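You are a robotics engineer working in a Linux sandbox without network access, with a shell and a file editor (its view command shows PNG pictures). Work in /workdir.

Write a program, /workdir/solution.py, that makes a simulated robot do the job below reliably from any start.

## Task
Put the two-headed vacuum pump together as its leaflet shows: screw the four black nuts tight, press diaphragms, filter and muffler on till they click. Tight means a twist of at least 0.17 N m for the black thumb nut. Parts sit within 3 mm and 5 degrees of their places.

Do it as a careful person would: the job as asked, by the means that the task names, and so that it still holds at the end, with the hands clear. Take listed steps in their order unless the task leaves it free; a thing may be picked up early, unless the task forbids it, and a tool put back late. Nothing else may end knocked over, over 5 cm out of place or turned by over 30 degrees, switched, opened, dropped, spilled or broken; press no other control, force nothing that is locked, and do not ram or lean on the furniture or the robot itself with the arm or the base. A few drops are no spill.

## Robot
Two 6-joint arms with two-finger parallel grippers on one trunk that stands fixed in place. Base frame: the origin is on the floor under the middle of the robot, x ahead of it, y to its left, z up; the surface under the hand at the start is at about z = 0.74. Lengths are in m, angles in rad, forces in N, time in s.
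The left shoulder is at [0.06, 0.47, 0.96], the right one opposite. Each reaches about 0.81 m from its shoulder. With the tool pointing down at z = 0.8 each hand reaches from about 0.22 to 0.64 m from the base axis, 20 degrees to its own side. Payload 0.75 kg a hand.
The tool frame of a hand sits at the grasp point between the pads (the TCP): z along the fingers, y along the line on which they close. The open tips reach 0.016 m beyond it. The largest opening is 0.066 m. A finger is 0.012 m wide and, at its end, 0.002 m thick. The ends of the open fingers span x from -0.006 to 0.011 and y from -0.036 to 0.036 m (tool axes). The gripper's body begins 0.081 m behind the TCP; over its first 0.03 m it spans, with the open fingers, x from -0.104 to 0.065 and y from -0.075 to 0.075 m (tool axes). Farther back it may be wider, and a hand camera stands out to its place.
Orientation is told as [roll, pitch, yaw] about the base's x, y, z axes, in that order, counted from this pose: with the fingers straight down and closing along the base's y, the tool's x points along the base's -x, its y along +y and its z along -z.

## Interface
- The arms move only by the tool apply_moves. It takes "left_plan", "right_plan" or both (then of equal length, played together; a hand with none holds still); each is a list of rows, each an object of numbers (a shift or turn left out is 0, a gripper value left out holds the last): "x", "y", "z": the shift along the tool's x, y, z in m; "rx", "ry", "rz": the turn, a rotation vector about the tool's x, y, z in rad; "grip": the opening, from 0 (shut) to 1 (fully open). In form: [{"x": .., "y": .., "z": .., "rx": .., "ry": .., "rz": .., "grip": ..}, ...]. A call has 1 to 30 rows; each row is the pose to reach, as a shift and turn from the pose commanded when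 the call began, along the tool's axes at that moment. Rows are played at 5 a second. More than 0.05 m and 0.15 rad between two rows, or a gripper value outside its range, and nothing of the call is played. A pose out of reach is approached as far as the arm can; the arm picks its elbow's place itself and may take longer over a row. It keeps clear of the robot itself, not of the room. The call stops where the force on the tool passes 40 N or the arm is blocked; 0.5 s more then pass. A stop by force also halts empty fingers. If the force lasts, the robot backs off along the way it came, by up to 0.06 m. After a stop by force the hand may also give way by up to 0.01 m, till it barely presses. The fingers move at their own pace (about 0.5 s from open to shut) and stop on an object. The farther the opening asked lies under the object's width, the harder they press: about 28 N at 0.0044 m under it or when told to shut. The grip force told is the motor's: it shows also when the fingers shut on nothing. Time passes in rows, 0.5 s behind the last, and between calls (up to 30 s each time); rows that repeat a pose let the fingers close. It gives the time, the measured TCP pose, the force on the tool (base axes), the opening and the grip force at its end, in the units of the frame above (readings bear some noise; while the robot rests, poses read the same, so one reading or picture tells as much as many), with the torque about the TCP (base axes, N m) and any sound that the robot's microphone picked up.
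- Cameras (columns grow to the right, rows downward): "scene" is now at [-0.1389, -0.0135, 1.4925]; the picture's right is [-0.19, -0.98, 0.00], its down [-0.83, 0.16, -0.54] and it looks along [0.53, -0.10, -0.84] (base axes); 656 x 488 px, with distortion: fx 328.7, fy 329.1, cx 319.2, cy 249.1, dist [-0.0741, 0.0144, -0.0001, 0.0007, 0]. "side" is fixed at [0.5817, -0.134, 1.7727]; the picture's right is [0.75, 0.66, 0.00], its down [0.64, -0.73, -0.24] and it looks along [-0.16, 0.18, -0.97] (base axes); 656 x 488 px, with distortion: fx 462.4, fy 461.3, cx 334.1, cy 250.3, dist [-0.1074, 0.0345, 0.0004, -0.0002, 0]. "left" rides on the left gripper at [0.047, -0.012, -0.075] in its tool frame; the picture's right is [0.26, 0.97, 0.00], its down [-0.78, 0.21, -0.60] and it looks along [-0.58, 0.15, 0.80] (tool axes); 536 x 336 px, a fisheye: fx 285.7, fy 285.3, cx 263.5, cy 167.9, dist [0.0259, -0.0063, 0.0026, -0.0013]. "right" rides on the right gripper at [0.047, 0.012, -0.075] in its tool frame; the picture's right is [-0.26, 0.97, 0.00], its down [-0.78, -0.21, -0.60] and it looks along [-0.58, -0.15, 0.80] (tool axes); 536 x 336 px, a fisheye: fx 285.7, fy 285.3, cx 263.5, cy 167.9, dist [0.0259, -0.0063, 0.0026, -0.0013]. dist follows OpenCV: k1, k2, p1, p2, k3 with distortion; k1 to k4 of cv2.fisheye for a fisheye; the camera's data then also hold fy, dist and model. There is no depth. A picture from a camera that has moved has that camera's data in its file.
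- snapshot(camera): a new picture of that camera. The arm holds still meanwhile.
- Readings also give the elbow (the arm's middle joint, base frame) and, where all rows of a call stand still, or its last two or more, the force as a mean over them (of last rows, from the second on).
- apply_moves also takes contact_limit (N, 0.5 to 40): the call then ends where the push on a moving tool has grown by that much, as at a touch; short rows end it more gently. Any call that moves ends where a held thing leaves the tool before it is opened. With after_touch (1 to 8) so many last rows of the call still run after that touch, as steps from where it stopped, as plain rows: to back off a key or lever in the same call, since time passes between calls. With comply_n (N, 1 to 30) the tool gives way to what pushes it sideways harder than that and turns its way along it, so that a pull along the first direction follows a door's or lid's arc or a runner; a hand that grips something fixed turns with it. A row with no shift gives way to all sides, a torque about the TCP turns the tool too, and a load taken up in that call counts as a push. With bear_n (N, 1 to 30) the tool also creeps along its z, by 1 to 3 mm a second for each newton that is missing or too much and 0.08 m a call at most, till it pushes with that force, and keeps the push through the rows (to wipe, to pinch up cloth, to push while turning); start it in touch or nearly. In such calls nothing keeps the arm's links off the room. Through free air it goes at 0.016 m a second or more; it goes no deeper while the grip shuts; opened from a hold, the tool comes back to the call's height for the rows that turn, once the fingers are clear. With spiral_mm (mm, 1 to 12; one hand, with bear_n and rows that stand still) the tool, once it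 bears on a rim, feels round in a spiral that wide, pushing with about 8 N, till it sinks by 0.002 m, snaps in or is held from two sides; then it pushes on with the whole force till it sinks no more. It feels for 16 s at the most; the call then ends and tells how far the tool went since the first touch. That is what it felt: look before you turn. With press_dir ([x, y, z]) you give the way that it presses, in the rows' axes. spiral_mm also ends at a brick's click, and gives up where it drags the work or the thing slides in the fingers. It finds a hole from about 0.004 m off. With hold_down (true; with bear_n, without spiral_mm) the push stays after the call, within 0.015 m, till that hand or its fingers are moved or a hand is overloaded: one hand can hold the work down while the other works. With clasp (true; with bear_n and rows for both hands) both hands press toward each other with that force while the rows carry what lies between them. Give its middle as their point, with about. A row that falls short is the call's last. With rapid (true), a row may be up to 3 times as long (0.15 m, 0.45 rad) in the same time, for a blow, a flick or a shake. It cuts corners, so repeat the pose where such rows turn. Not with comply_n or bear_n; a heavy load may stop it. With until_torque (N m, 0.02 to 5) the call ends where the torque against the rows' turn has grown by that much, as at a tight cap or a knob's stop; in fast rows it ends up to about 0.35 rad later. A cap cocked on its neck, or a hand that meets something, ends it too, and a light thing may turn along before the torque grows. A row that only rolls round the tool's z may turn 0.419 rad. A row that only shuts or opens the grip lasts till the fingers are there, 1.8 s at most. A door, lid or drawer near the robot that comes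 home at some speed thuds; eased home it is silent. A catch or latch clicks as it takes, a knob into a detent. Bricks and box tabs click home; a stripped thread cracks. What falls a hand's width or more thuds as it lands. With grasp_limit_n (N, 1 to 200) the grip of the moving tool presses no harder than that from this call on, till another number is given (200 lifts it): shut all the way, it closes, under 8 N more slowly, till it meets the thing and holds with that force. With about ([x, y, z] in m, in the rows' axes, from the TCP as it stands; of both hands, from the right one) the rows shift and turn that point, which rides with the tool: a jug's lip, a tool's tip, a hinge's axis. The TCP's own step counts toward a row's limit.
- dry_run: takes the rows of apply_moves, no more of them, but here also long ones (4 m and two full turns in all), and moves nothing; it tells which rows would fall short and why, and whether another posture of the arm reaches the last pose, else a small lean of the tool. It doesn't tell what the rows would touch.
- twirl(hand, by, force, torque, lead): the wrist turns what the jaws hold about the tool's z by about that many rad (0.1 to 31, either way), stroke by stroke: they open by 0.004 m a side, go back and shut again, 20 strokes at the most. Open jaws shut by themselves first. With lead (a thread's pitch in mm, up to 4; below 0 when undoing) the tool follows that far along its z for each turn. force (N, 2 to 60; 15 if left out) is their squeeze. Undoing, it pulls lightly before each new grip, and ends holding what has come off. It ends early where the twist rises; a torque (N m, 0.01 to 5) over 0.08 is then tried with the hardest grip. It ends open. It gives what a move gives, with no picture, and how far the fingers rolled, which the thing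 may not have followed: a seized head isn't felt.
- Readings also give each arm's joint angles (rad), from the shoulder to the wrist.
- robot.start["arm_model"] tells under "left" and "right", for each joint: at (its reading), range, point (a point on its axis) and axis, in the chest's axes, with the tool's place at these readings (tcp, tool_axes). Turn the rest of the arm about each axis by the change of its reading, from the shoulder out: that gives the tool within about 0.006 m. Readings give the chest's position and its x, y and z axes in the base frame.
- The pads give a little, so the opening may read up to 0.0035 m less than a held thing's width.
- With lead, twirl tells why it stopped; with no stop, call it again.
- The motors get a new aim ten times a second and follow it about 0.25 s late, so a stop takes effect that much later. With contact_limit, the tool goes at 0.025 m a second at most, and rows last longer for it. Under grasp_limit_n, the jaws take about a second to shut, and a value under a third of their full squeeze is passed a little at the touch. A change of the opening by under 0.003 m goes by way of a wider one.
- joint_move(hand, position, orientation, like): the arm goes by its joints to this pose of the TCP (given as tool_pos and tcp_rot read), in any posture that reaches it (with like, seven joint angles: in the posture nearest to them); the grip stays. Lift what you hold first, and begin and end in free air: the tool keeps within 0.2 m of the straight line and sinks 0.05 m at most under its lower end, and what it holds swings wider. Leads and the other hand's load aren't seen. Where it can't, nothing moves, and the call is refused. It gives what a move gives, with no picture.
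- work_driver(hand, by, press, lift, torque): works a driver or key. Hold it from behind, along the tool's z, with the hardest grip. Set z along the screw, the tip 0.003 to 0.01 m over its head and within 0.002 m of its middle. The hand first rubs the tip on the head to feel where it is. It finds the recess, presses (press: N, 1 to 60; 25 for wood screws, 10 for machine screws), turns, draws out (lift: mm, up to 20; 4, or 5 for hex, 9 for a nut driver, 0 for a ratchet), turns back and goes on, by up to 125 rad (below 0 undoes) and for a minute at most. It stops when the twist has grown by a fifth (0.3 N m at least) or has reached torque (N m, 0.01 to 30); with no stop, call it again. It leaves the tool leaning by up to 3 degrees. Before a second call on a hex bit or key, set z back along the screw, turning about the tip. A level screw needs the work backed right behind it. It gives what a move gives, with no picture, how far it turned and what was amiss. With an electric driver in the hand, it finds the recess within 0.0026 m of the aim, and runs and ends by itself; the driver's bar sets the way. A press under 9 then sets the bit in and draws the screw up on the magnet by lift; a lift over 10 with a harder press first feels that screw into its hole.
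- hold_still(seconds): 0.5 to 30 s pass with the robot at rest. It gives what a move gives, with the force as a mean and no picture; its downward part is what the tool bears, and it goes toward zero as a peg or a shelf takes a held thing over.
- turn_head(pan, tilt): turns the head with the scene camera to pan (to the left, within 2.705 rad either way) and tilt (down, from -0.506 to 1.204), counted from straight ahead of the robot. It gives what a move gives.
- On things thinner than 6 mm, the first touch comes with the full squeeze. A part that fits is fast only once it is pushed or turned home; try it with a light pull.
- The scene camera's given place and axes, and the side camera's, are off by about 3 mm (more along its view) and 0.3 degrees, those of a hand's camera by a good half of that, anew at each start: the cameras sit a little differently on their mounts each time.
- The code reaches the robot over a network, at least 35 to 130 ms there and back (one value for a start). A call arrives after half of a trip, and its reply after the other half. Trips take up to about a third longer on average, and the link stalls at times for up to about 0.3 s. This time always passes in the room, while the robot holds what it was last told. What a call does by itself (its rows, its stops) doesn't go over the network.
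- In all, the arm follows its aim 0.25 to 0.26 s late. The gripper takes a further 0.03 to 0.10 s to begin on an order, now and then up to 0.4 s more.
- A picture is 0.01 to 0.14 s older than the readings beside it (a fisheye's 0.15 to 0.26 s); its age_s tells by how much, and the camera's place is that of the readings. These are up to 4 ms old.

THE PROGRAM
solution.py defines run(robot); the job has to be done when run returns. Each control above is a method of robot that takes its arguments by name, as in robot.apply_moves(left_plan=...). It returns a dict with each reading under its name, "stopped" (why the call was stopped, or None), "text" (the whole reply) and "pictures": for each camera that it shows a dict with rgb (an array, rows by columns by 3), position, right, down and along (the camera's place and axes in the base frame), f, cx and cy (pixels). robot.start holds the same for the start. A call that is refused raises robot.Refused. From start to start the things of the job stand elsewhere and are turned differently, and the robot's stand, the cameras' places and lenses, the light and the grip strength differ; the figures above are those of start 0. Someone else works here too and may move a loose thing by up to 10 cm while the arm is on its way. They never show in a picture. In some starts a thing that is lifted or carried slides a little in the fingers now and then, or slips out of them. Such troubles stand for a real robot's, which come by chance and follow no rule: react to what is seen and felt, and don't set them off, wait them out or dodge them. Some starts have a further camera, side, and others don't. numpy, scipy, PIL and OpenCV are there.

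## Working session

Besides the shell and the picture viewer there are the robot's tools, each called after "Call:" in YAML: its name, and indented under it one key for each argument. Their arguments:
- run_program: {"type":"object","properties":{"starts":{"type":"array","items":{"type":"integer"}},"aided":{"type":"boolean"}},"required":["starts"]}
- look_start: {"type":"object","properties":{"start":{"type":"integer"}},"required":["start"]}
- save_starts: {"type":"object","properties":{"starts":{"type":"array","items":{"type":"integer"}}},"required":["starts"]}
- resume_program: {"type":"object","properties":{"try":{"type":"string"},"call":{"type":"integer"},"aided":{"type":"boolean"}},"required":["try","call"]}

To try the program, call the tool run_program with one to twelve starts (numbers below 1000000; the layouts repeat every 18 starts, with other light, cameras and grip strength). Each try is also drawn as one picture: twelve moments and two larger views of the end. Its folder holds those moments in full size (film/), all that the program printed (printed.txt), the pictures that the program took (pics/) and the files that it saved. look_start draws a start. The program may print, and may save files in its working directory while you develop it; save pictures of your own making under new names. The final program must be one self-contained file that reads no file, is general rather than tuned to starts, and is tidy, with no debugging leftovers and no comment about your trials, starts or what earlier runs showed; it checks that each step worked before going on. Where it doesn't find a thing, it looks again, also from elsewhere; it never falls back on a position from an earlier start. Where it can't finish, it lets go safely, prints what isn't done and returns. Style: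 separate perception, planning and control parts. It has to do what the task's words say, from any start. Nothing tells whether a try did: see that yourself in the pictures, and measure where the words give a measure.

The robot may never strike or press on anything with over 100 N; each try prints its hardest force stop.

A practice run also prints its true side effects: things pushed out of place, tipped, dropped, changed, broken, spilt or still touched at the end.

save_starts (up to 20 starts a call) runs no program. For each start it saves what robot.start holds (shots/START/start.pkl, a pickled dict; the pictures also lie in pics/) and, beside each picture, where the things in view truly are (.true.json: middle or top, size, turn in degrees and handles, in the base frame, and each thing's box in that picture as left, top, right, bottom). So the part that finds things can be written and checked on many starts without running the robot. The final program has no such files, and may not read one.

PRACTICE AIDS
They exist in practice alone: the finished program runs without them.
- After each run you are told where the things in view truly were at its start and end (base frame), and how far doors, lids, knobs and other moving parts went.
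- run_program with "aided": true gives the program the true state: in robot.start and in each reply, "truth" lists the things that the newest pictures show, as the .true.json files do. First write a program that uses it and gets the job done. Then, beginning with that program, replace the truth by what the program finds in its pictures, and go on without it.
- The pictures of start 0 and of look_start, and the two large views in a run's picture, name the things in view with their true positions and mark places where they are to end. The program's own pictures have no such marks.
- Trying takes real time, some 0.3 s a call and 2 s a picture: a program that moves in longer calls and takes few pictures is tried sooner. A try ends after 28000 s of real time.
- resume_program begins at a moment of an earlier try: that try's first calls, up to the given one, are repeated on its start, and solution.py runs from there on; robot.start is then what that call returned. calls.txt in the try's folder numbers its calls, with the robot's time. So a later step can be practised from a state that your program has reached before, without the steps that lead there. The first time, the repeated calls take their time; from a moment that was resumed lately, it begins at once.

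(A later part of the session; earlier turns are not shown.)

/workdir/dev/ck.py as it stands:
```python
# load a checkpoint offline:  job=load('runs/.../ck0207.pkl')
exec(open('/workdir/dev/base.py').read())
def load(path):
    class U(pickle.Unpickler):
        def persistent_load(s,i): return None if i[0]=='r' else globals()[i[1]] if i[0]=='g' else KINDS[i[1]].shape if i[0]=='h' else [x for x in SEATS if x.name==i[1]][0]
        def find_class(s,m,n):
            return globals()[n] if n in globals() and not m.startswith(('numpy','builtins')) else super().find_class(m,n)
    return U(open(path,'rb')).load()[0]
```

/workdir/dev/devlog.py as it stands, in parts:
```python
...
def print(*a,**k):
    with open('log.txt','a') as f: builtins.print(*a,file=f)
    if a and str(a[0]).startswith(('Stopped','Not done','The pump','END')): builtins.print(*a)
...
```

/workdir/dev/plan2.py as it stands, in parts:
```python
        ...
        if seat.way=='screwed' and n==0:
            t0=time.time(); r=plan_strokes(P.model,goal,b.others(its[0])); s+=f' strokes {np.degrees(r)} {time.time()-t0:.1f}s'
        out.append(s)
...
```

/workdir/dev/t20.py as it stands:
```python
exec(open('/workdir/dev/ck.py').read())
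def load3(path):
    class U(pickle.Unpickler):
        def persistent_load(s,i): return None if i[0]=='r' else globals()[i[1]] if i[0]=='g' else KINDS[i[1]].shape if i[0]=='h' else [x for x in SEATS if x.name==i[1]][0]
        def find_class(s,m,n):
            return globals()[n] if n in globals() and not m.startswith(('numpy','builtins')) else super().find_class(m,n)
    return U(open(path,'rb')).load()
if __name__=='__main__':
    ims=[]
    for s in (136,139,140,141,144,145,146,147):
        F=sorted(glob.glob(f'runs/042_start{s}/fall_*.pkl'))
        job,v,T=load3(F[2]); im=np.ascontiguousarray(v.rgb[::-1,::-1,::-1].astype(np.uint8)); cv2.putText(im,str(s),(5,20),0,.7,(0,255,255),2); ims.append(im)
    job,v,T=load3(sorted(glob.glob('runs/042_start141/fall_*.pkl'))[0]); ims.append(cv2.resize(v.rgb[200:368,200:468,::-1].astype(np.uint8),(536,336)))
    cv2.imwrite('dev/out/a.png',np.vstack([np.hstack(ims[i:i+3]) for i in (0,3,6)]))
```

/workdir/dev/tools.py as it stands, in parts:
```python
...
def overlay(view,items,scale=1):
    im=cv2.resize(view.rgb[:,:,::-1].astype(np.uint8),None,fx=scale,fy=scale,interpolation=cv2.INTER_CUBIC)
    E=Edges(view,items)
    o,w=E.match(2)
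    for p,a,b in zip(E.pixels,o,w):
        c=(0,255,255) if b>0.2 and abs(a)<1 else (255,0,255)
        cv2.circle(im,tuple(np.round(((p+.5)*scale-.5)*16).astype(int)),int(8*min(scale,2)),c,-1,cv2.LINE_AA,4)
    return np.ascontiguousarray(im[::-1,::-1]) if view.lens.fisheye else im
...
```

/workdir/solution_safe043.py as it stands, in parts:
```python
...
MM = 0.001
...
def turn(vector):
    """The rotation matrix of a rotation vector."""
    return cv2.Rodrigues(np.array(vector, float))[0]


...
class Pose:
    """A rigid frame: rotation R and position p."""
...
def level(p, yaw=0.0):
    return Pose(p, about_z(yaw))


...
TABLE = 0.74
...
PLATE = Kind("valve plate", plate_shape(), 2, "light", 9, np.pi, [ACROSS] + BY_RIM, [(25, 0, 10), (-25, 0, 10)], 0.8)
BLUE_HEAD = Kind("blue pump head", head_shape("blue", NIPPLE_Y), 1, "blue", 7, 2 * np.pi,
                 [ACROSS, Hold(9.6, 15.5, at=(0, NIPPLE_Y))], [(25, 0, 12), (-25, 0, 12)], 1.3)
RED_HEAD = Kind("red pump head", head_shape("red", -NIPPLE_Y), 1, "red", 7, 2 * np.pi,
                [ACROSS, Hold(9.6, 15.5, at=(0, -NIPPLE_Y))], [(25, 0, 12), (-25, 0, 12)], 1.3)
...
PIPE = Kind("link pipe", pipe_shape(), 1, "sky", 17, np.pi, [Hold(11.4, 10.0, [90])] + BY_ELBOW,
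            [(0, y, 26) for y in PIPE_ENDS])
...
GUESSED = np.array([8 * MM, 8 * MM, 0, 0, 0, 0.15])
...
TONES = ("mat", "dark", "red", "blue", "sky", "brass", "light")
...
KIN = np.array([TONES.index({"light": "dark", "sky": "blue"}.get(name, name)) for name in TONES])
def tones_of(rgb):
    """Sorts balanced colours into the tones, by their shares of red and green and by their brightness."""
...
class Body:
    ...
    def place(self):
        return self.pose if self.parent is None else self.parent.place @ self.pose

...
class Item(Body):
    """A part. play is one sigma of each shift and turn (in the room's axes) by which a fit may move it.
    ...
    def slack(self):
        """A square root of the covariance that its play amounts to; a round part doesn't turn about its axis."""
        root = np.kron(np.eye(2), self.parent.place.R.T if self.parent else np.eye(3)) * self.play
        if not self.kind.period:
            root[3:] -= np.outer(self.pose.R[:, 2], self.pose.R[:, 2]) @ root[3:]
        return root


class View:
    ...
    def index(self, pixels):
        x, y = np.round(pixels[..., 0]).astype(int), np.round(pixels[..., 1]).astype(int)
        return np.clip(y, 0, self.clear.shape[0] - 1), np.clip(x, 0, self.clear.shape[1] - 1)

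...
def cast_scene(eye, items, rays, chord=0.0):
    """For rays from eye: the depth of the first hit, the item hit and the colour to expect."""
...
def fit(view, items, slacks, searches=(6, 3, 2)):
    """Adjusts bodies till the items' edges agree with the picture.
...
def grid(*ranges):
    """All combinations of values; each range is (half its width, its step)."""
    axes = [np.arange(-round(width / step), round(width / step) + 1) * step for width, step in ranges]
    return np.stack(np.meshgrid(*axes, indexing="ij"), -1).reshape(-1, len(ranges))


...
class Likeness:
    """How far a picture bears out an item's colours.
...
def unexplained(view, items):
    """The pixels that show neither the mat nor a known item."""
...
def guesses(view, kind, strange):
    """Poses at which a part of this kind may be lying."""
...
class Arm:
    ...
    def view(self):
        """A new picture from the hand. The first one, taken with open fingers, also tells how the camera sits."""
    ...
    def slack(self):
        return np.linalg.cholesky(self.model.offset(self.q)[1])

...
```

View /workdir/dev/out/a.png

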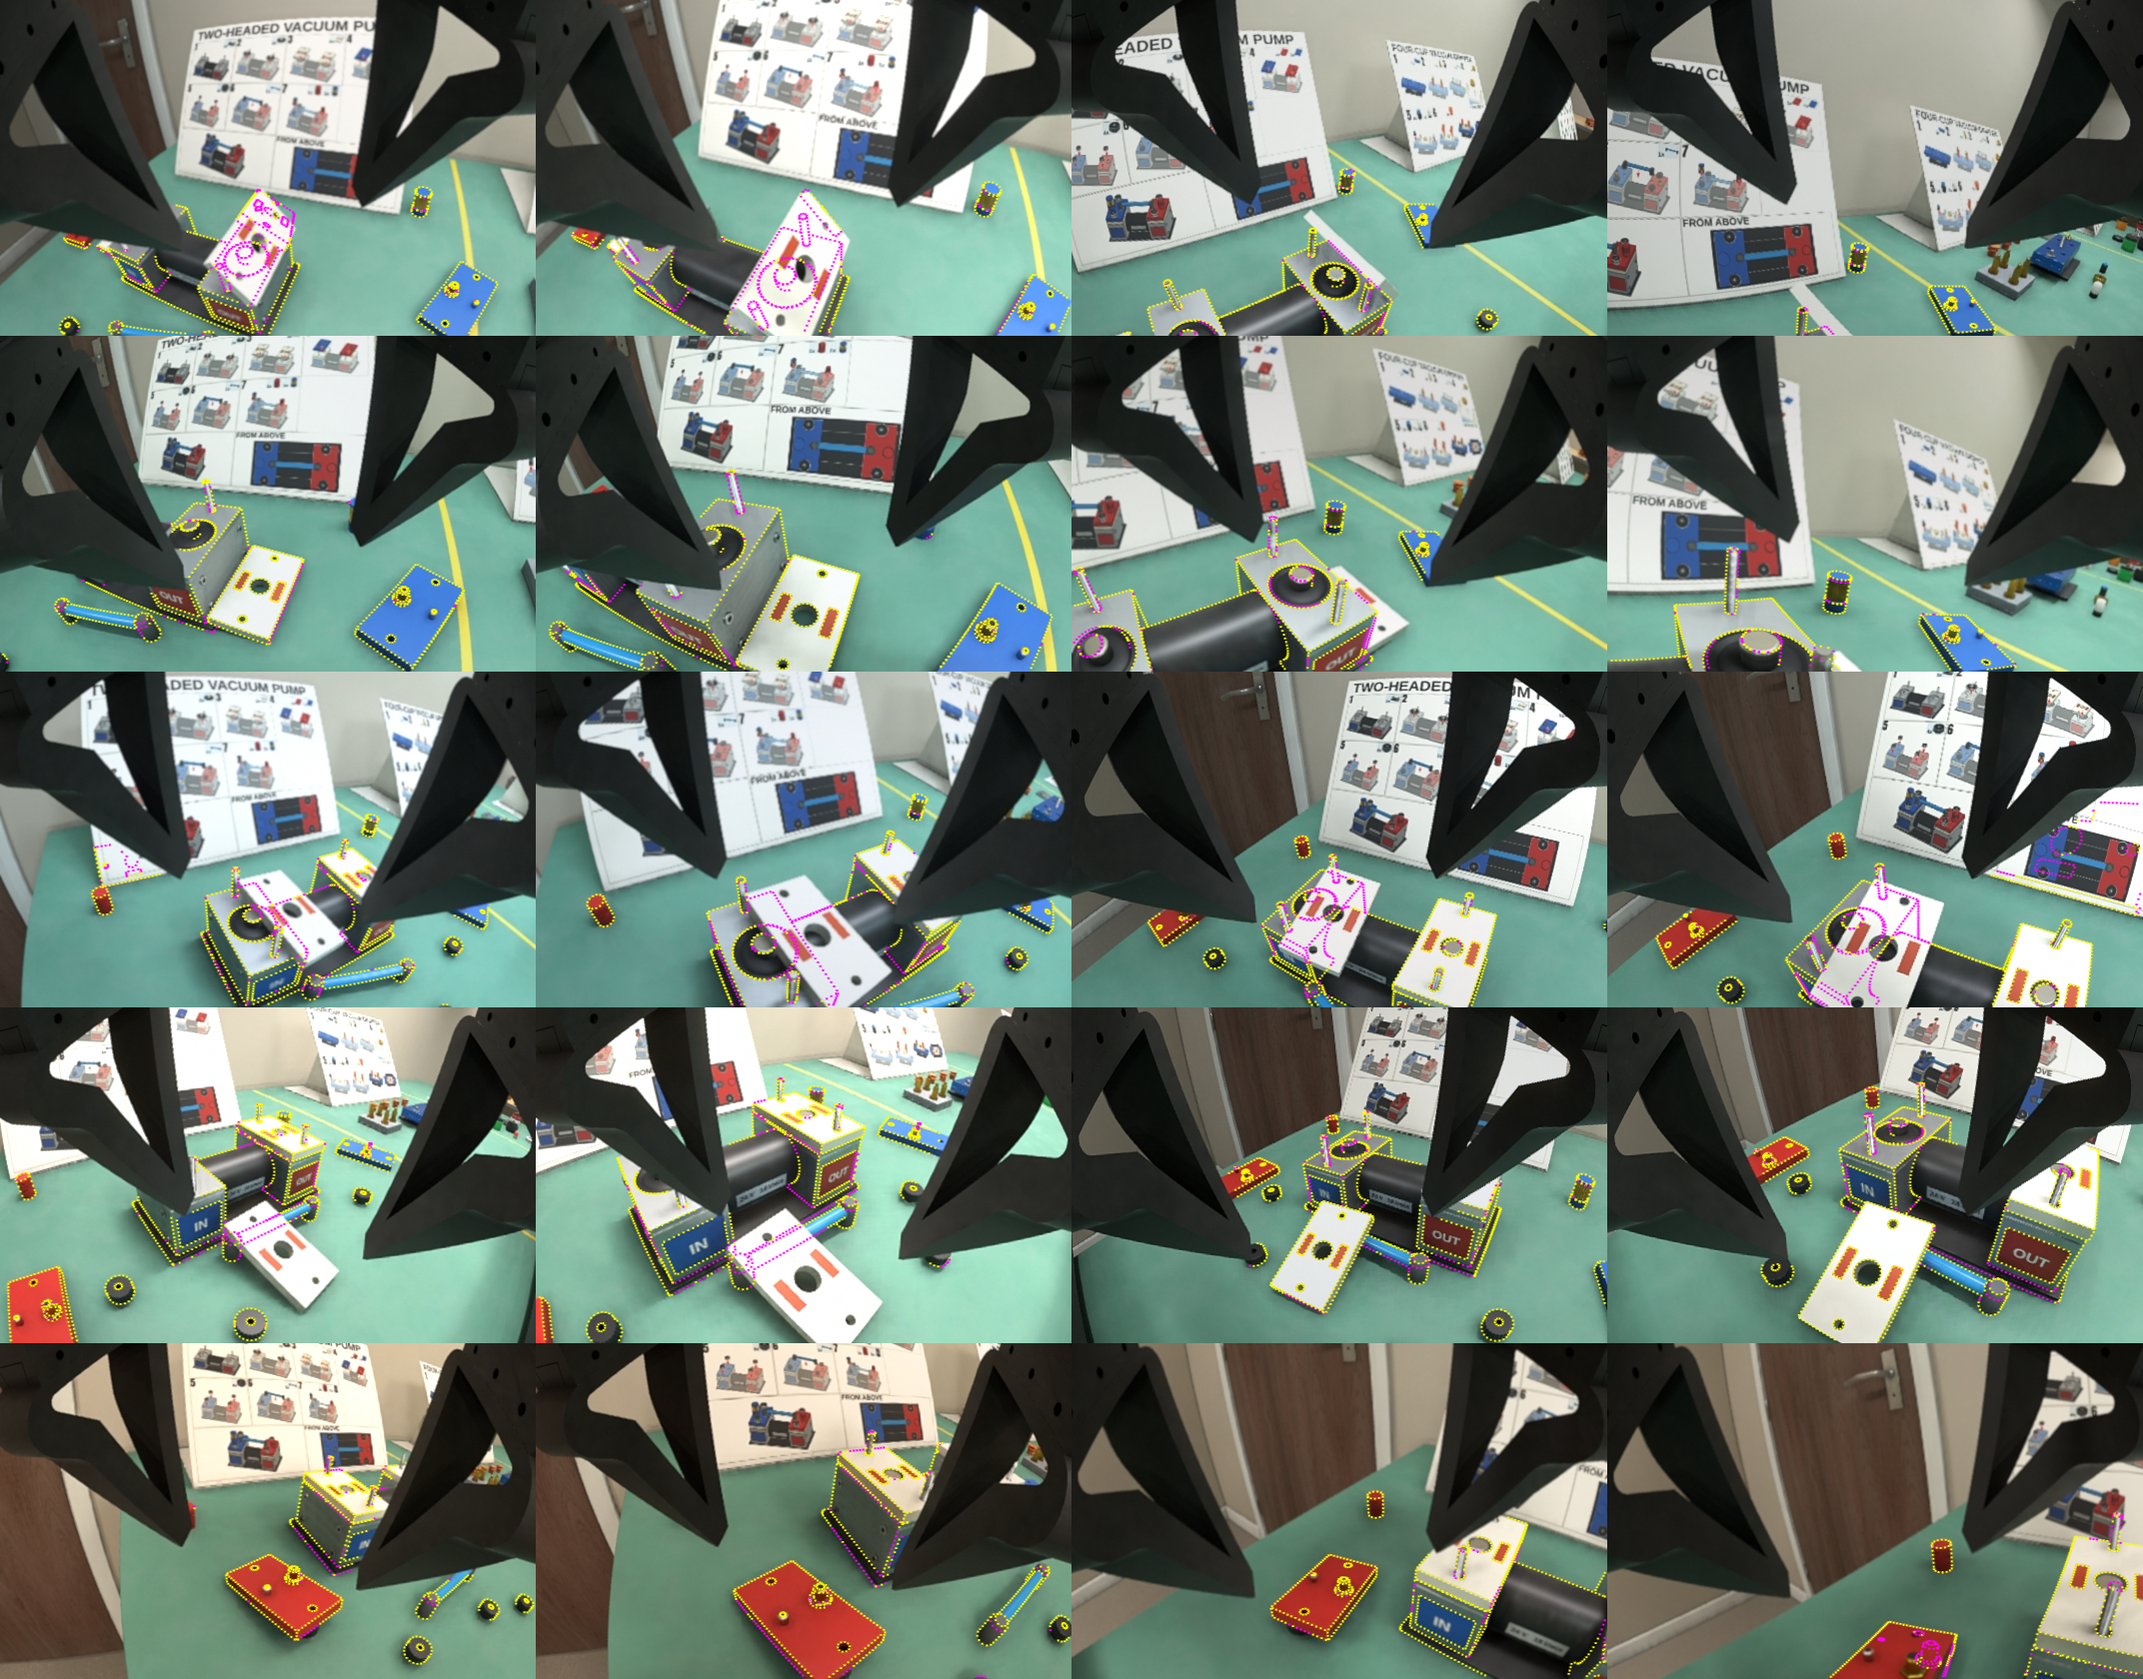

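```bash
cd /workdir; export OMP_NUM_THREADS=1 OPENBLAS_NUM_THREADS=1; cat > dev/t22.py <<'E'
__name__='x'; exec(open('/workdir/dev/t20.py').read())
import itertools
SLANTS=[turn([*v,0]) for v in grid((1.0,0.2),(1.0,0.2)) if np.hypot(*v)<1.05]
TOSSED=np.array([15*MM]*3+[0.15]*3)
BADGES={PLATE:('red',23.6,43.6,9.6),RED_HEAD:('red',104,60,6),BLUE_HEAD:('blue',104,60,6)}
def askew(view,kind,items):
    tone,deep,wide,height=BADGES[kind]; tone=TONES.index(tone)
    mask=(KIN[view.tones]==tone)&view.clear; known=np.zeros(mask.shape,np.uint8)
    rows,columns=np.nonzero(mask)
    known[rows,columns]=KIN[tones_of(cast_scene(view.eye,items,view.rays(np.column_stack([columns,rows])))[2])]==tone
    mask=cv2.morphologyEx((mask&(cv2.dilate(known,np.ones((3,3)))==0)).astype(np.uint8),cv2.MORPH_OPEN,np.ones((2,2)))
    contours=sorted(cv2.findContours(mask,cv2.RETR_EXTERNAL,cv2.CHAIN_APPROX_SIMPLE)[0],key=cv2.contourArea)[-12:]
    poses=[]
    for pair in itertools.combinations_with_replacement(contours,2):
        rays=view.rays(cv2.convexHull(np.vstack(pair))[:,0]); found=[]
        for R in SLANTS:
            local=rays@R
            if local[:,2].max()<-0.2:
                flat=(local[:,:2]/-local[:,2:]).astype(np.float32)
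                middle,sides,angle=cv2.minAreaRect(flat)
                if min(sides)<.02: continue
                depth=MM*np.sqrt(deep*wide/np.prod(sides))
                pose=Pose(view.eye,R)@level([middle[0]*depth,middle[1]*depth,-depth-height*MM],np.radians(angle+90*((sides[1]>sides[0])==(deep>wide))))
                misfit=abs(np.log(max(sides)/min(sides))-abs(np.log(deep/wide)))+1-cv2.contourArea(flat)/np.prod(sides)
                if misfit<.4 and -0.025<pose.p[2]-TABLE<.12: found.append((misfit,pose))
        for m,pose in sorted(found,key=lambda f:f[0])[:NB]:
            poses+=[pose,pose@level((0,0,0),np.pi)][:1+(kind.period>np.pi)]
    return poses
NB=12
def detect6(view,kind,poses,items,T):
    C=[]
    for pose in poses:
        it=Item(kind,pose,TOSSED); close=[o for o in items if np.linalg.norm(o.place.p-pose.p)<0.2]
        like=Likeness(view,it,[])
        if like.inside<.7: continue
        for s in ((10,6,3),): fit(view,[it],{it:it.slack()},s)
        fit(view,close+[it],{it:it.slack()},(4,2,2))
        like=Likeness(view,it,close); C.append((like.inside+it.support+.3*like.seen,it,like))
    C.sort(key=lambda c:-c[0]); return C
ims=[]
for s in map(int,sys.argv[1:]):
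    for f in sorted(glob.glob(f'runs/042_start{s}/fall_*_[lr].pkl')):
        job,v,T=load3(f); kind=job.plan.item.kind; t0=time.time()
        bad=[t for t in T if t['name']==kind.name and (3<t['tilt'] or s==137)]
        known=[i for i in job.bench.items if not(i.kind is kind and i.parent is None and bad and np.hypot(*(i.place.p[:2]-bad[0]['centre'][:2]))<.04)]
        P=askew(v,kind,known); C=detect6(v,kind,P,known,T)
        print(f[9:],len(known)-len(job.bench.items),len(P),len(C),f'{time.time()-t0:.1f}s',[(t['centre'],t['yaw']+90,t['tilt']) for t in bad])
        for m,it,like in C[:2]: print('    ',f'{m:.2f} sup {it.support:.2f} n{it.edges} seen {like.seen:.2f} in {like.inside:.2f} ar {like.around:.2f}',(it.place(it.shape.middle)*1e3).round(),round(np.degrees(it.place.yaw)),round(np.degrees(it.place.lean)))
        ims.append(overlay(v,known+[c[1] for c in C[:1]]))
cv2.imwrite('dev/out/a.png',np.vstack([np.hstack(ims[i:i+4]) for i in range(0,len(ims),4)]))
E
python3 dev/t22.py 136 137 139 140 141 144 145 147
```

```text
start136/fall_0115_r.pkl 0 32 32 1.0s [([0.534, -0.106, 0.832], 2.0, 54)]
     2.08 sup 0.85 n207 seen 0.83 in 0.98 ar 0.78 [ 535. -105.  833.] 1 54
     2.08 sup 0.85 n207 seen 0.83 in 0.98 ar 0.78 [ 535. -105.  833.] -179 54
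start136/fall_0118_r.pkl 0 48 48 1.3s [([0.534, -0.106, 0.832], 2.0, 54)]
     2.12 sup 0.89 n233 seen 0.81 in 0.99 ar 0.99 [ 535. -104.  832.] -179 54
     2.12 sup 0.89 n233 seen 0.81 in 0.99 ar 0.99 [ 535. -104.  832.] -179 54
start136/fall_0122_l.pkl 0 39 39 1.2s [([0.534, -0.106, 0.832], 2.0, 54)]
     1.74 sup 0.52 n81 seen 1.00 in 0.93 ar 0.09 [2067. -774.  862.] 103 56
     1.67 sup 0.44 n185 seen 0.98 in 0.93 ar 0.44 [639.  44. 850.] 68 27
start136/fall_0125_l.pkl 0 36 36 1.0s [([0.534, -0.106, 0.832], 2.0, 54)]
     1.61 sup 0.45 n185 seen 1.00 in 0.86 ar 0.52 [ 638. -115.  846.] 98 59
     1.57 sup 0.42 n185 seen 1.00 in 0.85 ar 0.48 [ 635. -109.  848.] 95 59
start137/fall_0165_r.pkl -1 40 40 1.1s [([0.529, 0.131, 0.745], -5.0, 0), ([0.54, -0.095, 0.811], 0.0, 0)]
     2.19 sup 0.97 n196 seen 0.77 in 0.99 ar 1.00 [534. -89. 813.] 180 0
     2.19 sup 0.97 n196 seen 0.77 in 0.99 ar 1.00 [534. -89. 813.] 0 0
start137/fall_0168_r.pkl -1 48 48 1.4s [([0.529, 0.131, 0.745], -5.0, 0), ([0.54, -0.095, 0.811], 0.0, 0)]
     2.18 sup 0.97 n213 seen 0.76 in 0.99 ar 0.99 [536. -88. 811.] 180 0
     2.17 sup 0.96 n214 seen 0.76 in 0.99 ar 0.99 [536. -88. 811.] 0 0
start137/fall_0172_l.pkl -1 48 48 1.7s [([0.529, 0.131, 0.745], -5.0, 0), ([0.54, -0.095, 0.811], 0.0, 0)]
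     2.22 sup 0.98 n199 seen 0.83 in 0.98 ar 1.00 [535. -87. 811.] 180 0
     2.22 sup 0.98 n199 seen 0.83 in 0.98 ar 1.00 [535. -87. 811.] 180 0
start137/fall_0175_l.pkl -1 36 36 1.0s [([0.529, 0.131, 0.745], -5.0, 0), ([0.54, -0.095, 0.811], 0.0, 0)]
     1.60 sup 0.47 n188 seen 0.95 in 0.84 ar 0.62 [626. -99. 843.] 96 60
     1.60 sup 0.47 n188 seen 0.95 in 0.84 ar 0.62 [626. -99. 843.] 96 60
start139/fall_0123_r.pkl -1 48 47 1.4s [([0.536, -0.147, 0.749], 1.0, 8)]
     2.12 sup 0.86 n200 seen 0.92 in 0.97 ar 0.99 [ 537. -147.  749.] 0 7
     2.12 sup 0.86 n200 seen 0.92 in 0.97 ar 0.99 [ 537. -147.  749.] -180 7
start139/fall_0126_r.pkl -1 46 46 1.4s [([0.536, -0.147, 0.749], 1.0, 8)]
     2.22 sup 1.00 n198 seen 0.77 in 0.99 ar 0.99 [ 537. -147.  749.] 0 7
     2.22 sup 1.00 n169 seen 0.77 in 0.99 ar 0.99 [ 537. -147.  749.] -180 7
start139/fall_0131_l.pkl -1 36 36 1.2s [([0.536, -0.147, 0.749], 1.0, 8)]
     1.54 sup 0.36 n161 seen 0.94 in 0.90 ar 0.18 [707.  45. 810.] 153 69
     1.52 sup 0.55 n110 seen 0.48 in 0.82 ar 0.62 [ 619. -107.  844.] 101 61
start139/fall_0134_l.pkl -1 12 11 0.4s [([0.536, -0.147, 0.749], 1.0, 8)]
     1.64 sup 0.56 n183 seen 0.79 in 0.85 ar 0.63 [ 658. -132.  807.] 95 62
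     1.63 sup 0.55 n179 seen 0.79 in 0.85 ar 0.64 [ 659. -132.  806.] 94 62
start140/fall_0195_l.pkl 0 28 27 1.2s [([0.529, 0.013, 0.814], 10.0, 14)]
     2.11 sup 0.91 n203 seen 0.74 in 0.98 ar 0.99 [530.  10. 815.] 8 13
     2.11 sup 0.91 n203 seen 0.74 in 0.98 ar 0.99 [530.  10. 815.] 8 13
start140/fall_0198_l.pkl 0 25 25 1.2s [([0.529, 0.013, 0.814], 10.0, 14)]
     2.18 sup 0.95 n236 seen 0.78 in 0.99 ar 1.00 [530.  10. 815.] 8 13
     2.18 sup 0.95 n236 seen 0.78 in 0.99 ar 1.00 [530.  10. 815.] 8 13
start140/fall_0202_r.pkl 0 58 58 2.0s [([0.529, 0.013, 0.814], 10.0, 14)]
     2.13 sup 0.90 n196 seen 0.79 in 0.99 ar 0.98 [530.  10. 814.] 9 14
     2.10 sup 0.87 n207 seen 0.80 in 0.99 ar 0.98 [530.   9. 815.] 9 14
start140/fall_0205_r.pkl 0 57 57 2.0s [([0.529, 0.013, 0.814], 10.0, 14)]
     2.20 sup 0.99 n177 seen 0.74 in 0.99 ar 0.96 [530.   9. 814.] 8 14
     2.20 sup 0.99 n177 seen 0.74 in 0.99 ar 0.96 [530.   9. 814.] 8 14
start141/fall_0202_r.pkl 0 32 24 1.3s [([0.446, -0.01, 0.75], 201.0, 171)]
     1.91 sup 0.69 n215 seen 0.90 in 0.94 ar 1.00 [450. -10. 763.] 21 10
     1.90 sup 0.69 n216 seen 0.90 in 0.95 ar 1.00 [450. -10. 763.] -159 10
start141/fall_0205_r.pkl 0 82 72 4.2s [([0.446, -0.01, 0.75], 201.0, 171)]
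     1.87 sup 0.65 n197 seen 0.84 in 0.96 ar 1.00 [450. -10. 764.] 21 9
     1.86 sup 0.65 n196 seen 0.84 in 0.96 ar 1.00 [450. -10. 764.] -159 9
start141/fall_0210_l.pkl 0 54 50 2.5s [([0.446, -0.01, 0.75], 201.0, 171)]
     1.89 sup 0.67 n208 seen 0.88 in 0.95 ar 1.00 [450.  -9. 764.] 21 9
     1.88 sup 0.67 n208 seen 0.89 in 0.95 ar 1.00 [450. -10. 763.] -159 9
start141/fall_0213_l.pkl 0 28 24 1.3s [([0.446, -0.01, 0.75], 201.0, 171)]
     1.60 sup 0.57 n134 seen 1.00 in 0.73 ar 1.00 [ 909. -308.  719.] 178 58
     1.54 sup 0.44 n273 seen 0.86 in 0.85 ar 1.00 [445.   4. 772.] 20 64
start144/fall_0184_l.pkl 0 24 23 1.1s [([0.406, 0.006, 0.76], 11.0, 17)]
     2.24 sup 1.00 n186 seen 0.88 in 0.97 ar 0.71 [405.  13. 761.] 10 17
     2.23 sup 0.99 n189 seen 0.88 in 0.97 ar 0.71 [405.  13. 761.] 10 17
start144/fall_0187_l.pkl 0 24 24 1.2s [([0.406, 0.006, 0.76], 11.0, 17)]
     2.21 sup 1.00 n216 seen 0.80 in 0.98 ar 0.63 [406.  12. 761.] 11 17
     1.88 sup 0.68 n177 seen 0.76 in 0.97 ar 0.58 [413.   3. 741.] 8 23
start144/fall_0192_r.pkl 0 35 35 1.2s [([0.406, 0.006, 0.76], 11.0, 17)]
     2.22 sup 0.96 n200 seen 0.90 in 0.98 ar 0.95 [406.  12. 760.] 10 18
     2.20 sup 0.94 n200 seen 0.90 in 0.98 ar 0.95 [406.  12. 761.] 10 18
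start144/fall_0195_r.pkl 0 37 37 1.4s [([0.406, 0.006, 0.76], 11.0, 17)]
     2.24 sup 0.99 n214 seen 0.85 in 0.99 ar 0.93 [406.  12. 760.] 10 18
     2.24 sup 0.99 n214 seen 0.85 in 0.99 ar 0.93 [406.  12. 760.] 10 18
start145/fall_0288_l.pkl -1 56 32 1.2s [([0.476, 0.152, 0.761], 15.0, 10)]
     2.21 sup 0.95 n209 seen 1.00 in 0.96 ar 1.00 [477. 156. 762.] 16 10
     2.21 sup 0.95 n209 seen 1.00 in 0.96 ar 1.00 [477. 156. 762.] 16 10
start145/fall_0291_l.pkl -1 54 28 1.2s [([0.476, 0.152, 0.761], 15.0, 10)]
     2.07 sup 0.83 n242 seen 0.93 in 0.96 ar 1.00 [477. 156. 762.] 16 10
     2.07 sup 0.83 n242 seen 0.93 in 0.96 ar 1.00 [477. 156. 762.] 16 10
start145/fall_0296_r.pkl -1 24 22 0.8s [([0.476, 0.152, 0.761], 15.0, 10)]
     2.19 sup 0.94 n211 seen 1.00 in 0.95 ar 1.00 [477. 156. 761.] 16 10
     2.19 sup 0.94 n211 seen 1.00 in 0.95 ar 1.00 [477. 156. 761.] 16 10
start145/fall_0299_r.pkl -1 16 6 0.3s [([0.476, 0.152, 0.761], 15.0, 10)]
     1.77 sup 0.71 n164 seen 0.44 in 0.93 ar 1.00 [480. 156. 760.] 16 12
     1.61 sup 0.57 n164 seen 0.50 in 0.90 ar 1.00 [486. 158. 757.] -163 15
start147/fall_0102_r.pkl -1 48 47 1.4s [([0.55, -0.156, 0.749], 7.0, 7)]
     2.26 sup 1.00 n200 seen 0.93 in 0.98 ar 0.96 [ 554. -160.  748.] 7 7
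     2.26 sup 1.00 n200 seen 0.93 in 0.98 ar 0.96 [ 554. -160.  748.] 7 7
start147/fall_0105_r.pkl -1 46 46 1.5s [([0.55, -0.156, 0.749], 7.0, 7)]
     2.23 sup 1.00 n171 seen 0.78 in 0.99 ar 1.00 [ 554. -160.  749.] 6 6
     2.23 sup 1.00 n171 seen 0.78 in 0.99 ar 1.00 [ 554. -160.  749.] 6 6
start147/fall_0110_l.pkl -1 35 35 0.9s [([0.55, -0.156, 0.749], 7.0, 7)]
     1.51 sup 0.38 n148 seen 0.66 in 0.93 ar 0.30 [619.  36. 842.] 67 39
     1.50 sup 0.42 n140 seen 0.58 in 0.90 ar 0.04 [656.  44. 828.] 91 2
start147/fall_0113_l.pkl -1 72 38 1.2s [([0.55, -0.156, 0.749], 7.0, 7)]
     1.73 sup 0.62 n91 seen 0.91 in 0.84 ar 0.25 [  496. -1035.   827.] 149 22
     1.72 sup 0.70 n83 seen 0.88 in 0.76 ar 0.23 [  334. -1387.   786.] 112 32
```

```bash
cd /workdir; export OMP_NUM_THREADS=1 OPENBLAS_NUM_THREADS=1; cat > dev/t23.py <<'E'
__name__='x'; exec(open('/workdir/dev/t20.py').read())
SIDE=Pose([-17.1*MM,0,8.45*MM],turn([0,np.pi/2,0]))
ims=[]
for s in (141,145,139):
    for f in sorted(glob.glob(f'runs/042_start{s}/fall_*.pkl')):
        job,v,T=load3(f); t=[t for t in T if t['name']=='link pipe']
        had=[i for i in job.bench.items if i.kind is PIPE]
        known=[i for i in job.bench.items if i.kind is not PIPE]; G=list(filter(job.bench.within,guesses(v,PIPE,unexplained(v,known))))
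        R=[]
        for tag,P in (('up',G),('side',[g@level((0,0,0),a)@SIDE for g in G for a in (0,np.pi)])):
            C=[]
            for pose in P:
                it=Item(PIPE,pose,GUESSED)
                if Likeness(v,it,known).merit<.3: continue
                fit(v,known+[it],{it:it.slack()},(8,5,3,2,2)); l=Likeness(v,it,known); C.append((l.merit+it.support,it,l))
            if C:
                m,it,l=max(C,key=lambda c:c[0]); R.append((m,it))
                print(f[9:],len(had),tag,f'{m:.2f} sup {it.support:.2f} seen {l.seen:.2f} in {l.inside:.2f} ar {l.around:.2f} gr {l.ground:.2f}',(it.place(it.shape.middle)*1e3).round(),round(np.degrees(it.place.yaw)),[(x['centre'],x['tilt']) for x in t])
        if s==141: ims.append(cv2.resize(overlay(v,known+[max(R,key=lambda r:r[0])[1]] if R else known),(536,336)))
ims.append(ims[0]*0)
cv2.imwrite('dev/out/a.png',np.vstack([np.hstack(ims[i:i+3]) for i in range(0,len(ims),3)]))
E
python3 dev/t23.py
```

```text
start141/fall_0199_head.pkl 1 up 1.53 sup 0.72 seen 1.00 in 0.82 ar 1.00 gr 0.93 [319. -30. 753.] -110 [([0.321, -0.029, 0.748], 90)]
start141/fall_0199_head.pkl 1 side 1.62 sup 0.73 seen 1.00 in 0.89 ar 1.00 gr 1.00 [324. -27. 748.] -109 [([0.321, -0.029, 0.748], 90)]
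start141/fall_0202_r.pkl 1 up 0.44 sup 0.13 seen 0.89 in 0.31 ar 1.00 gr 0.26 [438.  -8. 753.] 99 [([0.321, -0.029, 0.748], 90)]
start141/fall_0202_r.pkl 1 side 0.43 sup 0.12 seen 0.91 in 0.31 ar 1.00 gr 0.24 [441. -10. 748.] 105 [([0.321, -0.029, 0.748], 90)]
start141/fall_0205_r.pkl 1 up 1.02 sup 0.37 seen 0.77 in 0.65 ar 1.00 gr 0.21 [ 775. -187.  753.] -98 [([0.321, -0.029, 0.748], 90)]
start141/fall_0205_r.pkl 1 side 1.14 sup 0.36 seen 0.71 in 0.77 ar 1.00 gr 0.04 [ 782. -174.  748.] -101 [([0.321, -0.029, 0.748], 90)]
start141/fall_0210_l.pkl 1 up 0.84 sup 0.35 seen 1.00 in 0.67 ar 0.73 gr 0.01 [ 808. -177.  753.] -178 [([0.321, -0.029, 0.748], 90)]
start141/fall_0210_l.pkl 1 side 0.67 sup 0.26 seen 1.00 in 0.67 ar 0.62 gr 0.02 [ 808. -171.  748.] 178 [([0.321, -0.029, 0.748], 90)]
start141/fall_0213_l.pkl 1 up 0.90 sup 0.26 seen 0.95 in 0.65 ar 1.00 gr 0.39 [760. 165. 753.] 110 [([0.321, -0.029, 0.748], 90)]
start141/fall_0213_l.pkl 1 side 0.97 sup 0.26 seen 0.96 in 0.71 ar 1.00 gr 0.31 [760. 155. 748.] 111 [([0.321, -0.029, 0.748], 90)]
start145/fall_0285_head.pkl 1 up 1.76 sup 0.96 seen 1.00 in 0.80 ar 1.00 gr 1.00 [406. -32. 753.] -173 [([0.405, -0.035, 0.753], 0)]
start145/fall_0285_head.pkl 1 side 1.03 sup 0.65 seen 1.00 in 0.48 ar 0.79 gr 0.79 [405. -32. 748.] -175 [([0.405, -0.035, 0.753], 0)]
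start145/fall_0288_l.pkl 1 up 1.81 sup 0.91 seen 0.73 in 0.90 ar 1.00 gr 1.00 [406. -32. 753.] -173 [([0.405, -0.035, 0.753], 0)]
start145/fall_0288_l.pkl 1 side 1.21 sup 0.53 seen 0.72 in 0.68 ar 1.00 gr 0.97 [413. -33. 748.] -173 [([0.405, -0.035, 0.753], 0)]
start145/fall_0291_l.pkl 1 up 1.83 sup 0.92 seen 0.93 in 0.91 ar 1.00 gr 1.00 [406. -31. 753.] -173 [([0.405, -0.035, 0.753], 0)]
start145/fall_0291_l.pkl 1 side 1.37 sup 0.63 seen 0.91 in 0.74 ar 1.00 gr 0.91 [411. -38. 748.] -173 [([0.405, -0.035, 0.753], 0)]
start145/fall_0296_r.pkl 1 up 0.75 sup 0.00 seen 0.67 in 0.75 ar 1.00 gr 0.18 [291. 360. 753.] 177 [([0.405, -0.035, 0.753], 0)]
start145/fall_0296_r.pkl 1 side 0.80 sup 0.06 seen 0.70 in 0.74 ar 1.00 gr 0.20 [292. 360. 748.] 178 [([0.405, -0.035, 0.753], 0)]
start139/fall_0120_head.pkl 1 up 1.63 sup 0.80 seen 0.92 in 0.85 ar 0.99 gr 0.82 [443. -17. 753.] -165 [([0.442, -0.018, 0.753], 0)]
start139/fall_0120_head.pkl 1 side 1.16 sup 0.71 seen 0.99 in 0.57 ar 0.79 gr 0.74 [434. -18. 748.] 14 [([0.442, -0.018, 0.753], 0)]
start139/fall_0123_r.pkl 1 up 1.80 sup 0.86 seen 0.98 in 0.94 ar 1.00 gr 0.77 [443. -17. 753.] -165 [([0.442, -0.018, 0.753], 0)]
start139/fall_0123_r.pkl 1 side 0.86 sup 0.34 seen 0.98 in 0.66 ar 0.79 gr 0.72 [442. -13. 748.] -166 [([0.442, -0.018, 0.753], 0)]
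start139/fall_0126_r.pkl 1 up 1.88 sup 0.94 seen 0.80 in 0.93 ar 1.00 gr 0.96 [443. -17. 753.] -165 [([0.442, -0.018, 0.753], 0)]
start139/fall_0126_r.pkl 1 side 1.47 sup 0.64 seen 0.78 in 0.84 ar 1.00 gr 0.91 [439. -10. 748.] 16 [([0.442, -0.018, 0.753], 0)]
start139/fall_0134_l.pkl 1 up 0.79 sup 0.41 seen 0.97 in 0.60 ar 0.63 gr 0.00 [ 817. -137.  753.] -179 [([0.442, -0.018, 0.753], 0)]
```

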